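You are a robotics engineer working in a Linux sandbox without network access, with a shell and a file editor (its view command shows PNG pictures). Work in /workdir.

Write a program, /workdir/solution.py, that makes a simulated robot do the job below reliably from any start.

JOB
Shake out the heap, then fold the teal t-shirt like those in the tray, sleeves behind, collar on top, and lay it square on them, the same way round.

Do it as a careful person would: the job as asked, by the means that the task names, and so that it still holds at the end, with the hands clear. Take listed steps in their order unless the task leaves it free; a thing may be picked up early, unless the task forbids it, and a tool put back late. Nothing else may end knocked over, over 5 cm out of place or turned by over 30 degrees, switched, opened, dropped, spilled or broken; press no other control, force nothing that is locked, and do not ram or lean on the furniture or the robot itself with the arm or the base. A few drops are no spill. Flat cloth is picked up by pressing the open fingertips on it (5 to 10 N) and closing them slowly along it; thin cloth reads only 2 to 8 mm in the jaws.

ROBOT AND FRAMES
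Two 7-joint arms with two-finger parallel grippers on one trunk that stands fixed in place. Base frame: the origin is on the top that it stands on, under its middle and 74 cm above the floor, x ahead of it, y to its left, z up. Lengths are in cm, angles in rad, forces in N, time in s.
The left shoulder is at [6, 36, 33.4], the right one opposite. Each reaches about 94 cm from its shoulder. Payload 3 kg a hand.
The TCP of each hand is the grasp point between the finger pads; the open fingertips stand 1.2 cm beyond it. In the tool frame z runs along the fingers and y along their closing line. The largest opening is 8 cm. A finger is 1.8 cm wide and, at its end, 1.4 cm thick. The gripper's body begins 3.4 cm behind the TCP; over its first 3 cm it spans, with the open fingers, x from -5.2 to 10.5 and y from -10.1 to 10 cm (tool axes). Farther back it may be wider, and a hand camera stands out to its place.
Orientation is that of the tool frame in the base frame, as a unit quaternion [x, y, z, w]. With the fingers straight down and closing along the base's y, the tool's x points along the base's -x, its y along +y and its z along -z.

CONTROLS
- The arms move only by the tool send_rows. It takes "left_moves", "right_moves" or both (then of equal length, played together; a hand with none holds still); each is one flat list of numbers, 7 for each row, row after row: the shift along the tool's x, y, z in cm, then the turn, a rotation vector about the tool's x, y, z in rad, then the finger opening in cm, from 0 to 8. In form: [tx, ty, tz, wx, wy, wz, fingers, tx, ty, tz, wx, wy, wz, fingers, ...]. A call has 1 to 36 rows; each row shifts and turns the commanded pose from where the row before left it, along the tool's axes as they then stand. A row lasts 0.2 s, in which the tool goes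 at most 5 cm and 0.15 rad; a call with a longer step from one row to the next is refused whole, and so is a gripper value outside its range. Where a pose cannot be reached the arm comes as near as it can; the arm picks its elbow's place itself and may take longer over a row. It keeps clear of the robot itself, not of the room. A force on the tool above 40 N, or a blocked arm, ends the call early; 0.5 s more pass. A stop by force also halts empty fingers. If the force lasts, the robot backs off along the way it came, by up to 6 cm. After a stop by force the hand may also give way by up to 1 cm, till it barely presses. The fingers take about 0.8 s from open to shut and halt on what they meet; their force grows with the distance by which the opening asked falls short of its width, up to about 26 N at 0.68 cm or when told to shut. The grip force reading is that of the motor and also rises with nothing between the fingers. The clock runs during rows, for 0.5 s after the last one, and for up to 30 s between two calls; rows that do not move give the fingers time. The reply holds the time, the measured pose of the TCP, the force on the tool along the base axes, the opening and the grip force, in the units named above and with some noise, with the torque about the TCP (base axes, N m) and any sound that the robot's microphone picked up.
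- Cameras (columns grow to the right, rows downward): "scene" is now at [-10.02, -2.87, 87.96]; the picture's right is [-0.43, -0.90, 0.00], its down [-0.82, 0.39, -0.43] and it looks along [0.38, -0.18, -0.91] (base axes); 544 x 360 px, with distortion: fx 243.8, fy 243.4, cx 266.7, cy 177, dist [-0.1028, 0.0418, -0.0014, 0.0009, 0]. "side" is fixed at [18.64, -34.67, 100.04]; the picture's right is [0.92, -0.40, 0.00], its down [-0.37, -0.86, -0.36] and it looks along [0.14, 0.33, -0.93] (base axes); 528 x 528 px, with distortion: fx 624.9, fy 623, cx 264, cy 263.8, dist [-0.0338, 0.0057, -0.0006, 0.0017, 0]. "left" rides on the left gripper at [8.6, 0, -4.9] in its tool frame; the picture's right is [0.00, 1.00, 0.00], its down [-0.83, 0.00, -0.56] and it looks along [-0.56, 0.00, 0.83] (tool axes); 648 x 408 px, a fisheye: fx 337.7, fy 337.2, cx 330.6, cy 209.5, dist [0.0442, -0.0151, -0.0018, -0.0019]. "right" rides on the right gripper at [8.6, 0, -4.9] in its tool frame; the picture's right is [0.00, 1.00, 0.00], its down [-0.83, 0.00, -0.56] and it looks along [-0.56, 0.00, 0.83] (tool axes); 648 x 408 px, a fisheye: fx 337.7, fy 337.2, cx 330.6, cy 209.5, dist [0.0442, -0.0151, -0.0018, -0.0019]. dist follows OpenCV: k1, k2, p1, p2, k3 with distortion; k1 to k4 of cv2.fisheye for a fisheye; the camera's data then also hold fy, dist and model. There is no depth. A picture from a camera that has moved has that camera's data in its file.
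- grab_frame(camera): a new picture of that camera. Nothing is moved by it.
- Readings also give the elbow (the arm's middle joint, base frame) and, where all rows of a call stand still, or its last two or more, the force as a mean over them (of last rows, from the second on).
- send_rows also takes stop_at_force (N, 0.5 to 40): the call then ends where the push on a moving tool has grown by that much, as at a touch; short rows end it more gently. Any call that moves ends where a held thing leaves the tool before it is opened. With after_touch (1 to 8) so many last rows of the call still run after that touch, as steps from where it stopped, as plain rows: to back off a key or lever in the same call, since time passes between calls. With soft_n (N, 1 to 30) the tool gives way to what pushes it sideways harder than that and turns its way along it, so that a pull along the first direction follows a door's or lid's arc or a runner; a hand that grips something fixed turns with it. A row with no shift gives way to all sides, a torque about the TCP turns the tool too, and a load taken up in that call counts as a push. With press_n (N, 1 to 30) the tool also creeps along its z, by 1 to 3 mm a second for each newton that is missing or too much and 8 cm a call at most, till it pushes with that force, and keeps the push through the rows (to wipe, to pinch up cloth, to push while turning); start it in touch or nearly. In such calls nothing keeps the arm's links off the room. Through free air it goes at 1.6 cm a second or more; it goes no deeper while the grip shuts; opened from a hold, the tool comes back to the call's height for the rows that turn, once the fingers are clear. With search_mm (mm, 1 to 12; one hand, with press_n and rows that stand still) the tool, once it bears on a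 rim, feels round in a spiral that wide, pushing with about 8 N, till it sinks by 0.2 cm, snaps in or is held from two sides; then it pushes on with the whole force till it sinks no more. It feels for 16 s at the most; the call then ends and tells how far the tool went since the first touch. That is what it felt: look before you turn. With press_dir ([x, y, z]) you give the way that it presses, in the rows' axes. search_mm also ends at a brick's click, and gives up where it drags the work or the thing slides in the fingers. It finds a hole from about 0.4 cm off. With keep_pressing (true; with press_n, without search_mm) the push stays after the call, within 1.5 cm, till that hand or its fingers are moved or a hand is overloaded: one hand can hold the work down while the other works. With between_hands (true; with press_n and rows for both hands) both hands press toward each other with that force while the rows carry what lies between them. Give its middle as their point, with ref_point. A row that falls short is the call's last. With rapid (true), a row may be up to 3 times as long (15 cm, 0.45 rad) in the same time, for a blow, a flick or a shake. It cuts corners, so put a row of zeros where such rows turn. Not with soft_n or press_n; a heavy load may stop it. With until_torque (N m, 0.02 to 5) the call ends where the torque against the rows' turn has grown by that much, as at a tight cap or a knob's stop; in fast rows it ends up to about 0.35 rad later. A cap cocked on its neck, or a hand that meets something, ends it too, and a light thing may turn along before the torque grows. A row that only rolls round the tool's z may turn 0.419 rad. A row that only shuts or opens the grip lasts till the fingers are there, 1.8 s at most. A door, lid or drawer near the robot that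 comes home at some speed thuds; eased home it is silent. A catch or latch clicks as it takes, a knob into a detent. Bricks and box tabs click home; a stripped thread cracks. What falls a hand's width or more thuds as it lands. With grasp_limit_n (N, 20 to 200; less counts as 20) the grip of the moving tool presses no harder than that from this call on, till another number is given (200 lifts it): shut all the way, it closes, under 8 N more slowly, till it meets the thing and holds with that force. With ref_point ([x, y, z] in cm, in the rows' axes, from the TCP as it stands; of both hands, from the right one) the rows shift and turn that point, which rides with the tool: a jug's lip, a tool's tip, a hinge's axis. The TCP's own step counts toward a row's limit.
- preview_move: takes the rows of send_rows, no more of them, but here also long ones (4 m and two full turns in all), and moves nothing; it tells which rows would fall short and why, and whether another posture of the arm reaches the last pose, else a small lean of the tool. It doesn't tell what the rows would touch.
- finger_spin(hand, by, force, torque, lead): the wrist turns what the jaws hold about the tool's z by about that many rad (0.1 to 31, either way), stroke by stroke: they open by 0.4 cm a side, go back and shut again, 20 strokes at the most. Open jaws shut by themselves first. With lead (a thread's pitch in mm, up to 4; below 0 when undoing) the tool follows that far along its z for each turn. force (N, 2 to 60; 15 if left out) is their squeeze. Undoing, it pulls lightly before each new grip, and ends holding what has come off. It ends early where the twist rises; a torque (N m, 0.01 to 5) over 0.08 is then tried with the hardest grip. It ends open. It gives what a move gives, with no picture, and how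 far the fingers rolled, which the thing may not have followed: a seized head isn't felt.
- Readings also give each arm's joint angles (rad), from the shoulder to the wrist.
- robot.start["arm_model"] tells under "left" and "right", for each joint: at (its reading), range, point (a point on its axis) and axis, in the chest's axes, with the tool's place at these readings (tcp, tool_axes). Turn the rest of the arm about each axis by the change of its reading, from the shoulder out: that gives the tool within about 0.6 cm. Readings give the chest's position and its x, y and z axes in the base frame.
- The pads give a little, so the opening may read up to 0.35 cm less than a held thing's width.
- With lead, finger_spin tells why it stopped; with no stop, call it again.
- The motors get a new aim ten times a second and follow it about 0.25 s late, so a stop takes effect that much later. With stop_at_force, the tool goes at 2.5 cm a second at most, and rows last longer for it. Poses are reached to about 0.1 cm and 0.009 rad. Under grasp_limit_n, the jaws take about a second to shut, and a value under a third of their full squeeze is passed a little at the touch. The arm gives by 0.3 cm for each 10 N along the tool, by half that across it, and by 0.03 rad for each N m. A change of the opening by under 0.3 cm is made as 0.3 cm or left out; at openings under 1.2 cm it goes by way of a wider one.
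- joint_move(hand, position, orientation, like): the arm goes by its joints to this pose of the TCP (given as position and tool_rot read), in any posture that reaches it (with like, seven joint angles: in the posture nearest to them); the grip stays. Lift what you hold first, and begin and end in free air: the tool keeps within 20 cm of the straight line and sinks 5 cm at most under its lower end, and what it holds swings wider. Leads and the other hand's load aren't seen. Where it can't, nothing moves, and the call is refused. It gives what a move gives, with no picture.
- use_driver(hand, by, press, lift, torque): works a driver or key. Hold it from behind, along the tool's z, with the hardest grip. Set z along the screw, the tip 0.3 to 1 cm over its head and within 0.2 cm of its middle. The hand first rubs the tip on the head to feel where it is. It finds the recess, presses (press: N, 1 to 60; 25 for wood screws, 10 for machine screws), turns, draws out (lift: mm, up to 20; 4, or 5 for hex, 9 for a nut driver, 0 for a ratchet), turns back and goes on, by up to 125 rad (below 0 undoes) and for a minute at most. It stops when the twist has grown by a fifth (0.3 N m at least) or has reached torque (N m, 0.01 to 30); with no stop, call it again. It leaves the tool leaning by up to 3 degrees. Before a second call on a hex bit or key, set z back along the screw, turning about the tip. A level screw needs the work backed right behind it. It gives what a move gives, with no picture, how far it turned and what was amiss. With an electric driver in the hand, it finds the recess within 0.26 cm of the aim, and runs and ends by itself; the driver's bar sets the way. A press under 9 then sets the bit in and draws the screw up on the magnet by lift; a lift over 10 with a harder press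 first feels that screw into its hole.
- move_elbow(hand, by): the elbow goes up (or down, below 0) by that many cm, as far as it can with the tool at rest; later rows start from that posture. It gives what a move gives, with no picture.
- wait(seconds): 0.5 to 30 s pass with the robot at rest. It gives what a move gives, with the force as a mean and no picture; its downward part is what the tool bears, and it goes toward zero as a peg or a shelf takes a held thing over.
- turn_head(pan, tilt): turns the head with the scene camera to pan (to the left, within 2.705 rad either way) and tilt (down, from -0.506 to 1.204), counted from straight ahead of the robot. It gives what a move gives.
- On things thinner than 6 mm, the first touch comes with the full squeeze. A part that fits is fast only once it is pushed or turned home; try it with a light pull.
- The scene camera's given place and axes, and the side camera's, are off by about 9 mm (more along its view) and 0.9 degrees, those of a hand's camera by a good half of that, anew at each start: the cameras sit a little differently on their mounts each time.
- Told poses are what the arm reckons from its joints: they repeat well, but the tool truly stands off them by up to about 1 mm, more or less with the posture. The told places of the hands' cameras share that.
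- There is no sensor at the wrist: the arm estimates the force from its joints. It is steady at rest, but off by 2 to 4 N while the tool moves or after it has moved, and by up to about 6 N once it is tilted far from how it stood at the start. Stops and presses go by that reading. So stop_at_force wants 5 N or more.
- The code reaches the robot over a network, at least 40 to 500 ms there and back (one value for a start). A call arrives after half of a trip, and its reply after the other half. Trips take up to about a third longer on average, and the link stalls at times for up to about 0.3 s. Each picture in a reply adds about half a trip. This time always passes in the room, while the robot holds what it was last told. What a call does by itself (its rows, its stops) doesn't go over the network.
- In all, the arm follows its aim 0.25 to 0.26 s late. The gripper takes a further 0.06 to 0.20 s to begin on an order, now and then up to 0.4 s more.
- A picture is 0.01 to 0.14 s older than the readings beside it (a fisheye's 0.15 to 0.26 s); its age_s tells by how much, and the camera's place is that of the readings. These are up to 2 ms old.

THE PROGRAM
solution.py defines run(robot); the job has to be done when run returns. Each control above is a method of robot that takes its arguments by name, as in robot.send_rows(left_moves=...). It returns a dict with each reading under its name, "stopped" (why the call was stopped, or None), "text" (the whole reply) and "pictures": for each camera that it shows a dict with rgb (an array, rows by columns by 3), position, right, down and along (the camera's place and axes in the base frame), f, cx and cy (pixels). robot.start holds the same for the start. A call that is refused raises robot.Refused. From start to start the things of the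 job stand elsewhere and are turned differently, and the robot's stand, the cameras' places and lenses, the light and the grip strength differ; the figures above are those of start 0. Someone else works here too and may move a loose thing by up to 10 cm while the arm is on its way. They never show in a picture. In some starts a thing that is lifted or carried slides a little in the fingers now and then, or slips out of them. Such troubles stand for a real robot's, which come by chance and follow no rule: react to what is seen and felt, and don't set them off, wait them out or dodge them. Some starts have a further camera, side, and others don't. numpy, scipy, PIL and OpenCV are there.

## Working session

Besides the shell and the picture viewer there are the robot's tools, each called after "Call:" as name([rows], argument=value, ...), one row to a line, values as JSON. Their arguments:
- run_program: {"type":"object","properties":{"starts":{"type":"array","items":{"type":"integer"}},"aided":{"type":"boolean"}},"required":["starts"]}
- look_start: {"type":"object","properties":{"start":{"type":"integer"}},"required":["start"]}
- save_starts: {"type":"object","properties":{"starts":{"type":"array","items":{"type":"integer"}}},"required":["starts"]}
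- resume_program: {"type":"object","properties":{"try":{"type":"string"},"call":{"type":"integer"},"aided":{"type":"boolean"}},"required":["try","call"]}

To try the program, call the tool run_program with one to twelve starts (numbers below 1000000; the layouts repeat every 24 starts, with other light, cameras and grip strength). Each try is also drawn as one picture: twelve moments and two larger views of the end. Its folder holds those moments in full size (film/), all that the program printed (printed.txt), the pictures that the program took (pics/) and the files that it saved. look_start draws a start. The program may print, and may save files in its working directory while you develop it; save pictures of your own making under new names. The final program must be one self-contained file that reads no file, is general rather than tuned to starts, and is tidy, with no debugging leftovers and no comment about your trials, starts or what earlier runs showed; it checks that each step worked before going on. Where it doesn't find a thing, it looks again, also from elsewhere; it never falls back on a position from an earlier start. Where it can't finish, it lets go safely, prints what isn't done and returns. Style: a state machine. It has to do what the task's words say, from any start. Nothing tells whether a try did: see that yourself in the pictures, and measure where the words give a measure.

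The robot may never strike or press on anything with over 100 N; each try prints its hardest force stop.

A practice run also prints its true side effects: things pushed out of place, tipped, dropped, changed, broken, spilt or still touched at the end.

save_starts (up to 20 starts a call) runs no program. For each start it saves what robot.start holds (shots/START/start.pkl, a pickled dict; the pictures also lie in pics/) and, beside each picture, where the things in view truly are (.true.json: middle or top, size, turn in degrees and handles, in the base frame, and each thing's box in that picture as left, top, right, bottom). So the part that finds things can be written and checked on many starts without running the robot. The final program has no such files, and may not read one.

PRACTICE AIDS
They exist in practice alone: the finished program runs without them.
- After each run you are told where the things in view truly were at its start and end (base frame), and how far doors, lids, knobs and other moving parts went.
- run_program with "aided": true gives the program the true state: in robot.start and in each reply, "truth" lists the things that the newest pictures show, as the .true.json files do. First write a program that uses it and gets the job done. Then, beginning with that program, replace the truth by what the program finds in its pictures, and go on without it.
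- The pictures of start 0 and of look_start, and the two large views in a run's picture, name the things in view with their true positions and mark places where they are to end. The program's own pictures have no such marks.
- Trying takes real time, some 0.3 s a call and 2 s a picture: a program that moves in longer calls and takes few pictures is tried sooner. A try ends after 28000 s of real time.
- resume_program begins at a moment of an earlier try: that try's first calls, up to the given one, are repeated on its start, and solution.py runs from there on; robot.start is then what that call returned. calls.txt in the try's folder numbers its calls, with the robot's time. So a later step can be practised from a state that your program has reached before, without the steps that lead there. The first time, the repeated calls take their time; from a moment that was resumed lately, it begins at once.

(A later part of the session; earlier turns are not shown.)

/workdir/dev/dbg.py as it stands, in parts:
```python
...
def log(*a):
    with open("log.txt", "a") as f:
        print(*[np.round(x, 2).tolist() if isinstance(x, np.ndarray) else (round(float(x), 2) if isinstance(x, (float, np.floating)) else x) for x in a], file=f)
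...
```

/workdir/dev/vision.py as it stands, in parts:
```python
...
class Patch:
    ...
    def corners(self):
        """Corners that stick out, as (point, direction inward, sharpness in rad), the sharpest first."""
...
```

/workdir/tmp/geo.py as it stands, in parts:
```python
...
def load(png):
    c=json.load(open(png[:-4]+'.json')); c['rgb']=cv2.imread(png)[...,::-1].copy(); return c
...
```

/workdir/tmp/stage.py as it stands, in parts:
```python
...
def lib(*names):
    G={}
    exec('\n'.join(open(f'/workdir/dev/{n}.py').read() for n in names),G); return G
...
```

View /workdir/tmp/o.png

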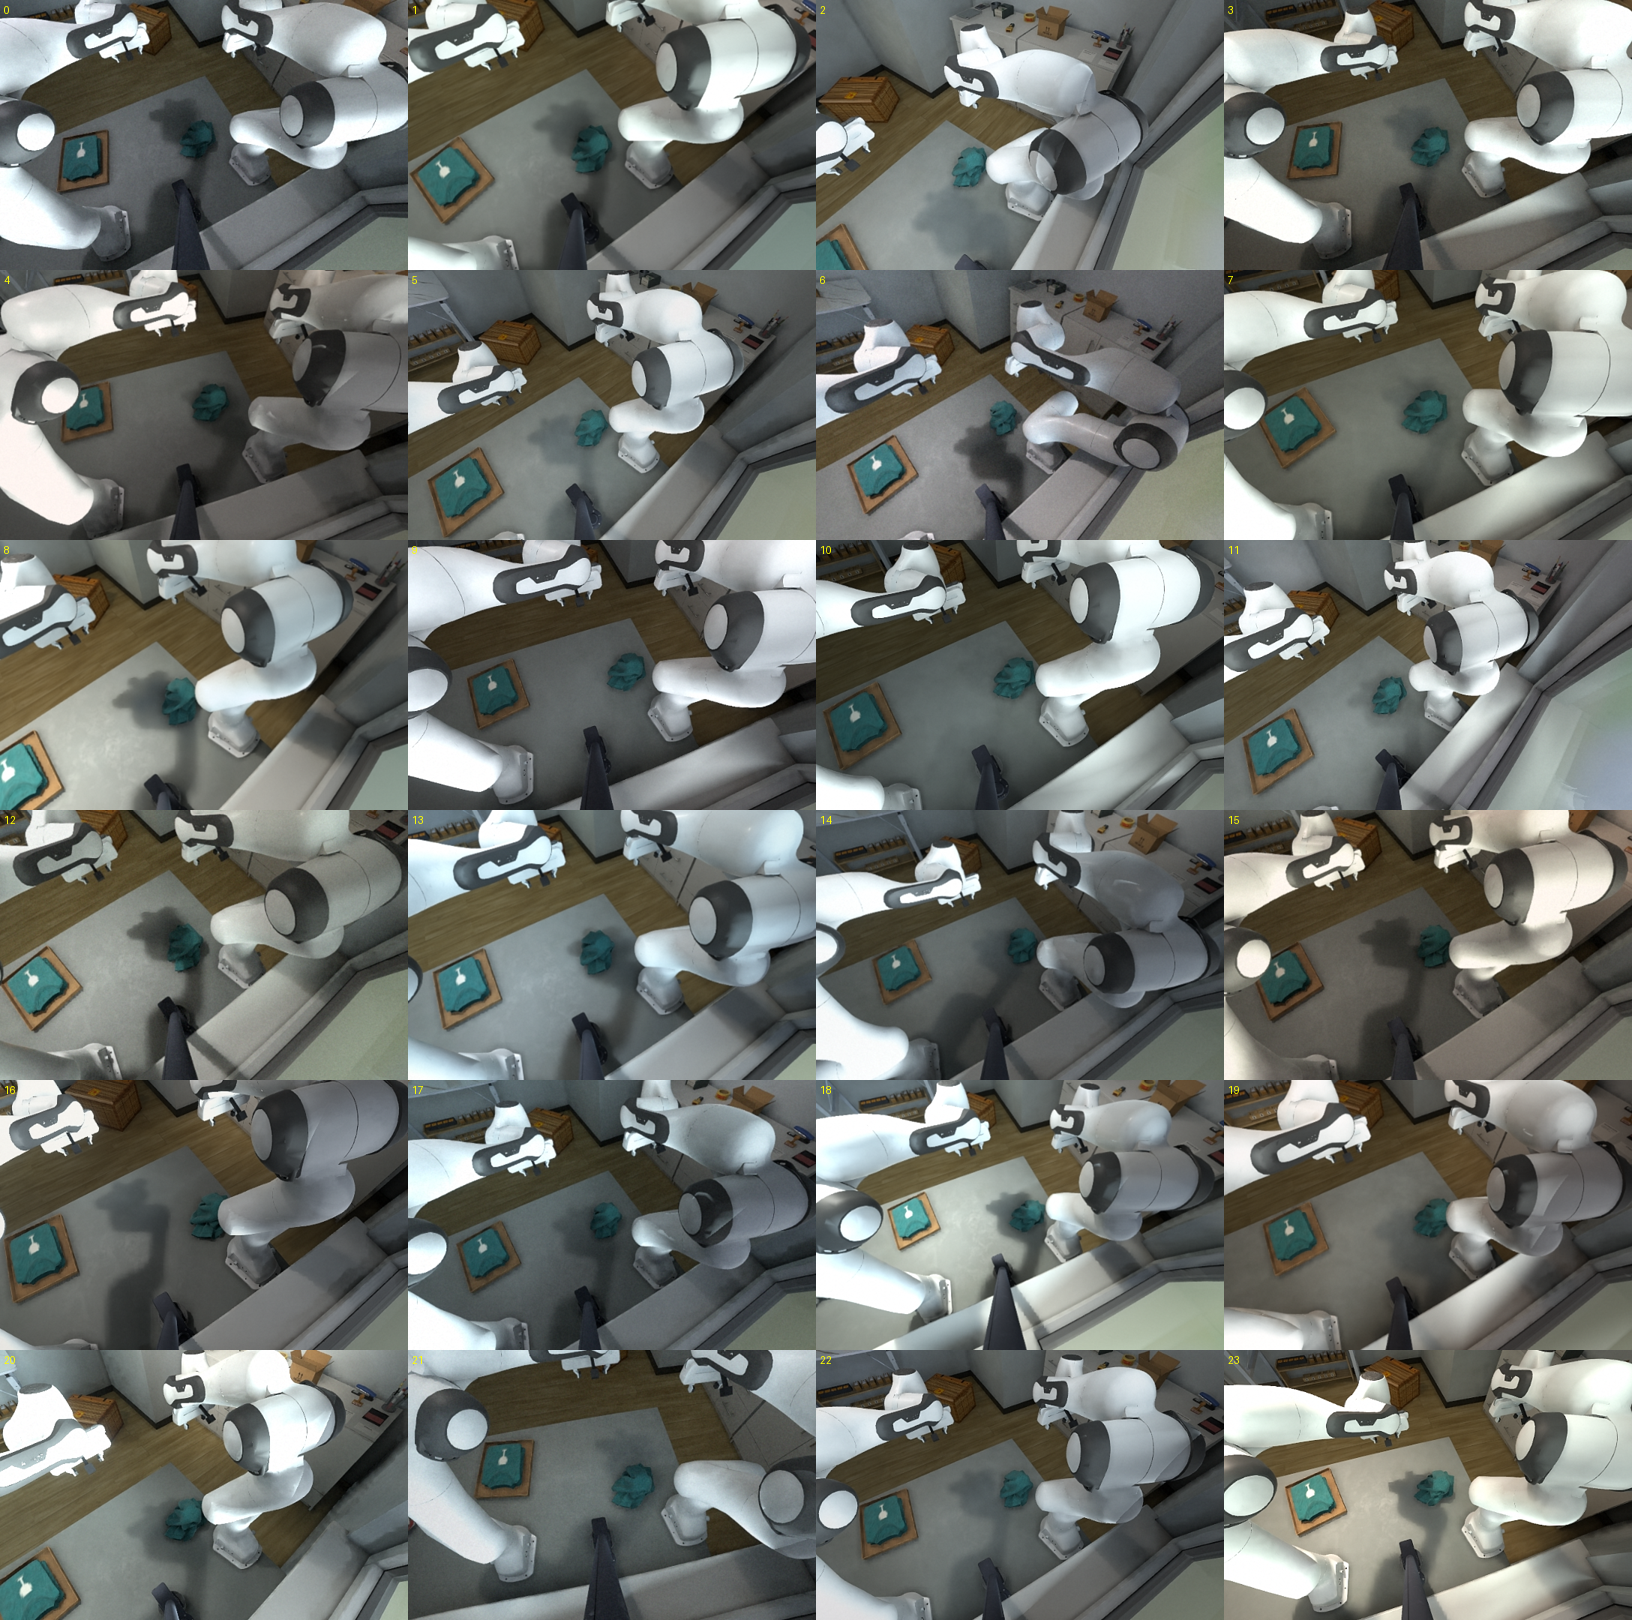

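```bash
cd /workdir/tmp && cat stage.py; cat fin.py; python3 fin.py 35 13 21 23 0 1 3 5; grep -h "^check" ../runs/035_start*/log.txt
```

```text
import sys,glob
from geo import *
def gam(im):
    g=np.log(0.5)/np.log(np.clip(np.median(im[im>0])/255,0.1,0.9)); return (255*(im/255.)**min(g,1)).astype(np.uint8)
def tile(f,tag='',res=5.4,box=(12,68,-40,35)):
    c=load(f); o=gam(ortho(c,0.3,*box,res)); cv2.putText(o,tag,(4,16),0,.55,(255,255,0),2); return o
def sheet(ims,cols=4,out='/workdir/tmp/o.png'):
    ims=list(ims)
    while len(ims)%cols: ims.append(np.zeros_like(ims[0]))
    save(out,np.vstack([np.hstack(ims[i:i+cols]) for i in range(0,len(ims),cols)]))
def pics(run,start,cam): return [f for f in sorted(glob.glob(f'/workdir/runs/{run:03d}_start{start}/pics/*_{cam}.png')) if '/000_' not in f]
def lib(*names):
    G={}
    exec('\n'.join(open(f'/workdir/dev/{n}.py').read() for n in names),G); return G
class Draw:
    def __init__(s,view,box=(8,72,-42,40),k=1.0):
        s.k=k; s.box=box; r=np.clip(view.rgb*130,0,255).astype(np.uint8); r[view.unseen]//=2
        a=[int((box[0]-4)*5),int((box[1]-4)*5),int((box[2]+56)*5),int((box[3]+56)*5)]
        s.im=cv2.resize(np.ascontiguousarray(r[a[0]:a[1],a[2]:a[3]][::-1,::-1]),None,fx=k,fy=k,interpolation=cv2.INTER_CUBIC)
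    def px(s,p): return (int(round(((s.box[3]-p[1])*5-.5)*s.k-.5)),int(round(((s.box[1]-p[0])*5-.5)*s.k-.5)))
    def dots(s,P,c,r=1):
        for p in np.atleast_2d(P): cv2.circle(s.im,s.px(p),r,c,-1 if r<3 else 1)
    def text(s,t,row=0): cv2.putText(s.im,t,(3,14+15*row),0,.45,(255,255,0),1,cv2.LINE_AA)
import sys
from stage import *
# fin.py RUN starts... : strip, packet, on pile (top, side) for finished tries
run=int(sys.argv[1]); ims=[]
def fit(im,tag):
    im=im.astype(np.float32); m=np.median(im[...,1]); im=np.clip((im/m)**1.3*125,0,255).astype(np.uint8)
    s=min(390/im.shape[1],310/im.shape[0]); im=cv2.resize(im,None,fx=s,fy=s,interpolation=cv2.INTER_CUBIC)
    o=np.zeros((310,390,3),np.uint8); o[:im.shape[0],:im.shape[1]]=im[:310,:390]; cv2.putText(o,tag,(4,16),0,.55,(255,255,0),2); return o
for s in sys.argv[2:]:
    P=pics(run,s,'left'); rd=lambda f:cv2.imread(f)[...,::-1]
    for f,b in((P[-5],(200,0,450,290)),(P[-3],(170,10,480,290)),(P[-2],(170,10,480,290)),(P[-1],(170,60,560,380))):
        ims.append(fit(rd(f)[b[1]:b[3],b[0]:b[2]],s+':'+f.split('/')[-1][:3]))
sheet(ims,4)
check [-9.67, -11.06] [10.5, 12.14] 402.32 21.52 print 0.84 -1.02 3.91 overhang 1.66
check [-9.8, -10.34] [9.8, 13.19] 414.0 22.44 print 0.25 1.61 3.54 overhang 2.35
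check [-11.09, -10.65] [10.72, 12.53] 451.0 22.2 print 0.34 -0.81 4.19 overhang 2.07
check [-8.57, -10.28] [8.48, 10.35] 328.12 20.04 print -0.01 0.02 -0.17 overhang -0.25
check [-8.57, -10.39] [8.5, 10.31] 328.64 20.08 print 0.02 0.01 -0.26 overhang -0.25
check [-8.55, -10.28] [8.56, 10.33] 328.52 19.92 print 0.05 0.01 -0.26 overhang -0.26
check [-8.55, -10.4] [8.52, 10.29] 328.36 20.0 print 0.03 0.0 -0.22 overhang -0.27
check [-8.59, -10.28] [8.48, 10.29] 328.28 19.76 print -0.02 -0.01 -0.13 overhang -0.23
check [-8.57, -10.39] [8.48, 10.29] 328.12 20.04 print 0.0 -0.0 -0.19 overhang -0.25
check [-8.57, -10.39] [8.48, 10.29] 328.16 19.84 print -0.02 -0.03 -0.12 overhang -0.25
check [-8.57, -10.41] [8.48, 10.29] 328.44 20.16 print -0.0 0.01 -0.19 overhang -0.25
check [-10.93, -10.43] [9.47, 12.34] 414.8 22.84 print -0.8 -0.62 3.58 overhang 2.08
check [-10.24, -10.32] [9.22, 13.45] 407.92 19.32 print 0.12 0.63 3.56 overhang 2.63
check [-10.13, -10.54] [9.73, 12.24] 407.68 22.84 print 0.51 -0.52 3.44 overhang 1.4
check [-10.09, -10.54] [10.34, 12.38] 410.84 20.24 print -0.11 -0.3 3.3 overhang 1.52
```

View /workdir/tmp/o.png

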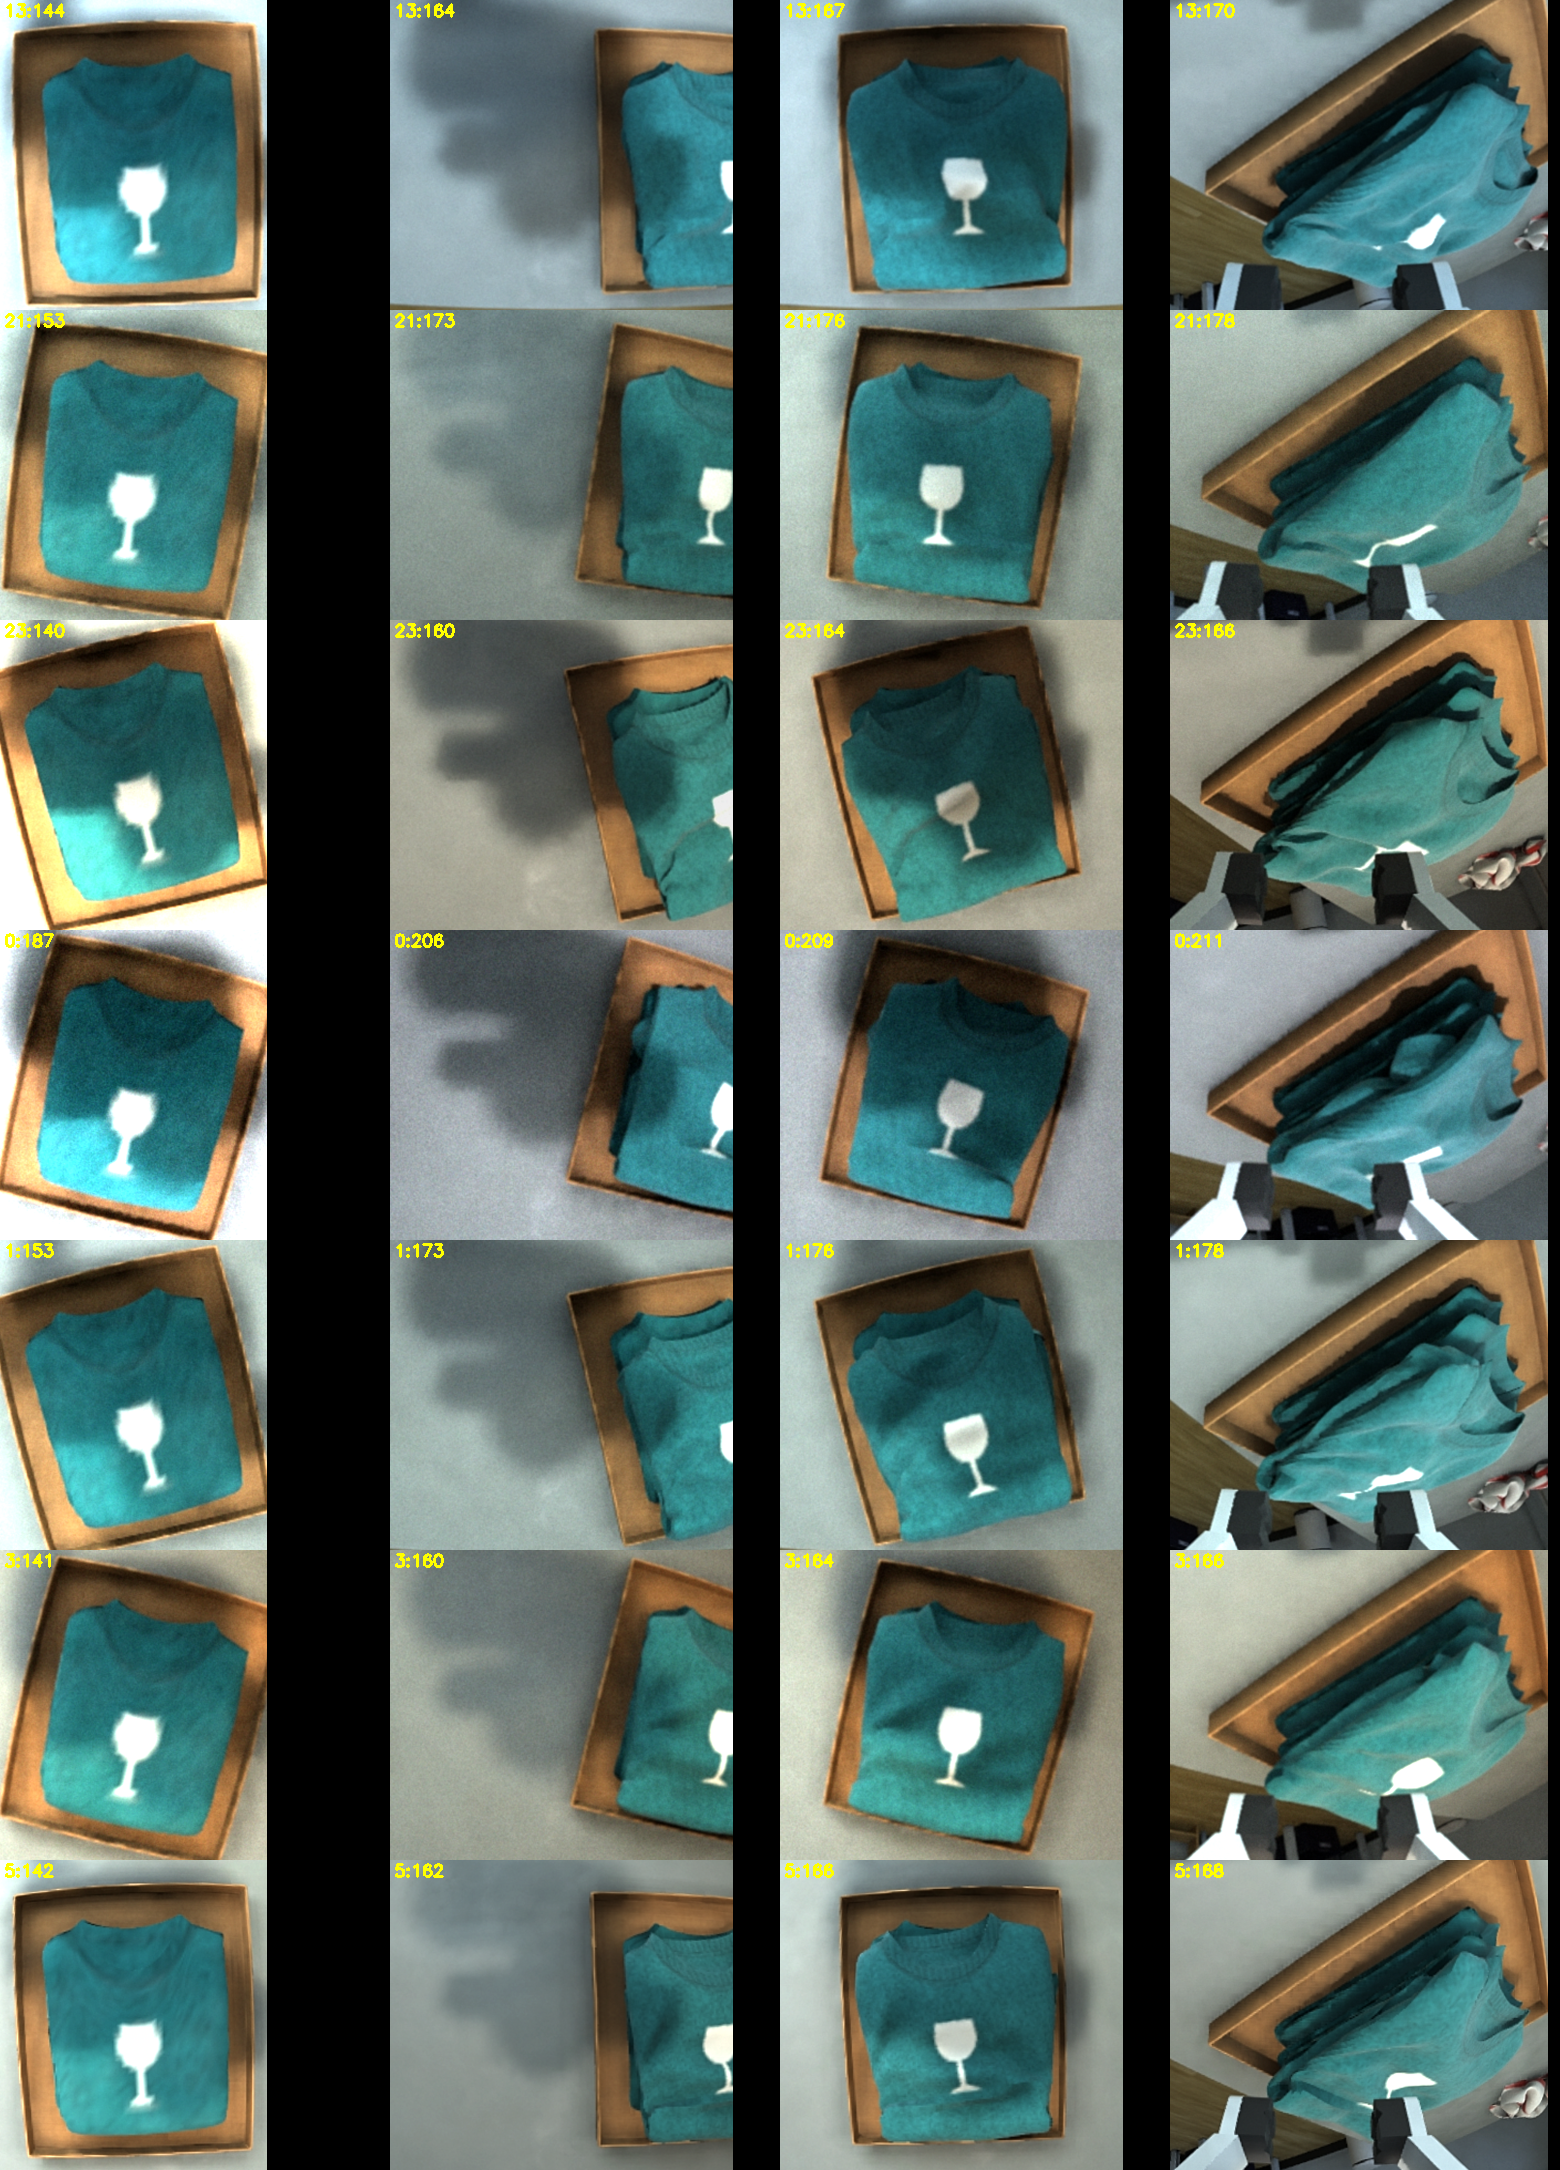

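```bash
cd /workdir/tmp && cat > dg.py <<'E'
import sys,re,json,glob,os
from stage import *
G=lib('motion','vision','job','dbg'); G['log']=lambda*a:None
def arrs(l): return [json.loads(x) for x in re.findall(r'\[[^\]]*\]',l)]
for d in sorted(glob.glob('/workdir/runs/035_start*')):
    L=open(d+'/log.txt').read().split('\n')
    calls=[l.split() for l in open(d+'/calls.txt') if l[0].isdigit()]
    grabs=[float(c[1]) for c in calls if c[-1]=='grab_frame']
    files=[f for f in sorted(glob.glob(d+'/pics/*.png')) if '/000_' not in f]
    if len(files)!=len(grabs): print('mismatch',d,len(files),len(grabs))
    prev=None; tail=None
    for i,l in enumerate(L):
        if l.startswith('tail'): tail=np.linalg.norm(np.array(arrs(l)[0])-[44,16])
        if l.startswith('[laid]'): a=arrs(l[7:]); grips=[np.array(a[0][:2]),np.array(a[2][:2])]
        if l.startswith('[STATE'):
            name=l.split()[1][:-1]
            if name in('open_out','lay_out'): prev=name
            if name=='take_corners' and prev=='open_out':
                t=float(l.split()[2][2:]); k=int(np.argmin(np.abs(np.array(grabs)-t-0.3)))
                c=load(files[k]); v=G['TopView'](c,0.4,np.zeros(6)); p=max((p for p in v.patches if p.middle[1]<25),key=lambda p:p.area)
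                across=G['heading'](G['angle_of'](grips[0]-grips[1])+np.pi/2)
                cs=[(q,s) for q,dd,s in p.corners()]
                held=[min(cs,key=lambda c:np.linalg.norm(c[0]-g)-3*c[1])[0] for g in grips]
                cs.sort(key=lambda c:-abs((c[0]-held[0])@across)-4*c[1])
                nxt=[x for x in L[i:] if x.startswith('inspect')]
                print(d[-7:],t,'tail %.1f area %d'%(tail,p.area),'span %.1f'%np.linalg.norm(held[0]-held[1]),[np.round([np.linalg.norm(q-h) for h in held],1).tolist() for q,_ in cs[:2]],'->',nxt[0][8:75] if nxt else '')
E
python3 dg.py
```

```text
_start0 97.8 tail 41.6 area 941 span 45.7 [[47.1, 31.8], [30.9, 42.0]] -> area 975.56 cut False hem [45.57, -19.01] 102.89 1.0 motif 0.0 edge
_start0 123.6 tail 41.6 area 943 span 45.6 [[47.1, 31.9], [31.0, 41.9]] -> area 953.88 cut False hem [36.0, -0.91] -5.02 0.34 motif 0.0 edge 6
_start1 81.3 tail 45.2 area 1037 span 50.2 [[47.5, 32.9], [29.7, 44.1]] -> area 979.08 cut False hem [35.4, -3.39] -2.3 0.4 motif 0.0 edge 63.
start12 99.9 tail 46.8 area 1009 span 51.3 [[47.9, 31.5], [30.2, 43.6]] -> area 1023.64 cut False hem [37.22, -2.23] -1.87 0.37 motif 0.0 edge
start13 88.7 tail 43.9 area 1047 span 49.3 [[49.0, 33.9], [31.8, 44.3]] -> area 1032.96 cut False hem [34.82, -1.61] -3.4 0.48 motif 0.0 edge 
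start15 145.4 tail 41.9 area 985 span 48.7 [[48.4, 30.6], [31.7, 42.1]] -> area 911.36 cut False hem [40.24, 0.62] -9.36 0.59 motif 0.0 edge 6
start15 411.5 tail 39.5 area 584 span 45.0 [[48.7, 18.5], [30.3, 26.2]] -> area 684.08 cut False hem [63.67, -6.53] -177.92 0.9 motif 0.0 edge
start19 260.4 tail 35.6 area 756 span 39.3 [[30.2, 27.4], [22.2, 43.3]] -> area 560.48 cut False hem [66.91, -1.14] -165.89 1.05 motif 0.0 edg
start19 439.2 tail 45.9 area 811 span 51.3 [[29.9, 40.6], [44.9, 16.6]] -> 
start20 154.1 tail 38.4 area 841 span 44.0 [[29.2, 43.1], [47.6, 20.1]] -> area 803.52 cut False hem [59.57, 1.2] -178.22 1.6 motif 0.0 edge 5
start21 117.8 tail 43.9 area 999 span 51.3 [[49.0, 28.3], [32.0, 41.5]] -> area 1005.68 cut False hem [34.56, -1.69] -4.12 0.4 motif 0.0 edge 
start23 81.3 tail 43.0 area 1008 span 47.7 [[48.0, 33.7], [30.6, 43.5]] -> area 962.64 cut False hem [35.89, -1.5] -5.4 0.34 motif 0.0 edge 63
_start3 94.4 tail 46.8 area 1008 span 49.5 [[47.9, 32.8], [30.7, 43.7]] -> area 953.44 cut False hem [35.72, -4.6] -2.23 0.36 motif 0.0 edge 6
_start5 95.2 tail 44.9 area 1039 span 50.2 [[48.3, 33.2], [30.8, 43.7]] -> area 994.88 cut False hem [34.84, -2.05] -3.21 0.37 motif 0.0 edge 
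_start7 92.9 tail 42.3 area 958 span 48.0 [[47.9, 32.4], [30.5, 42.6]] -> area 1062.72 cut False hem [37.84, -8.99] -2.94 0.44 motif 0.0 edge
_start7 255.2 tail 32.9 area 784 span 35.6 [[35.9, 30.5], [18.8, 47.5]] -> area 1018.8 cut False hem [55.09, 11.88] -97.94 1.47 motif 0.0 edge
```

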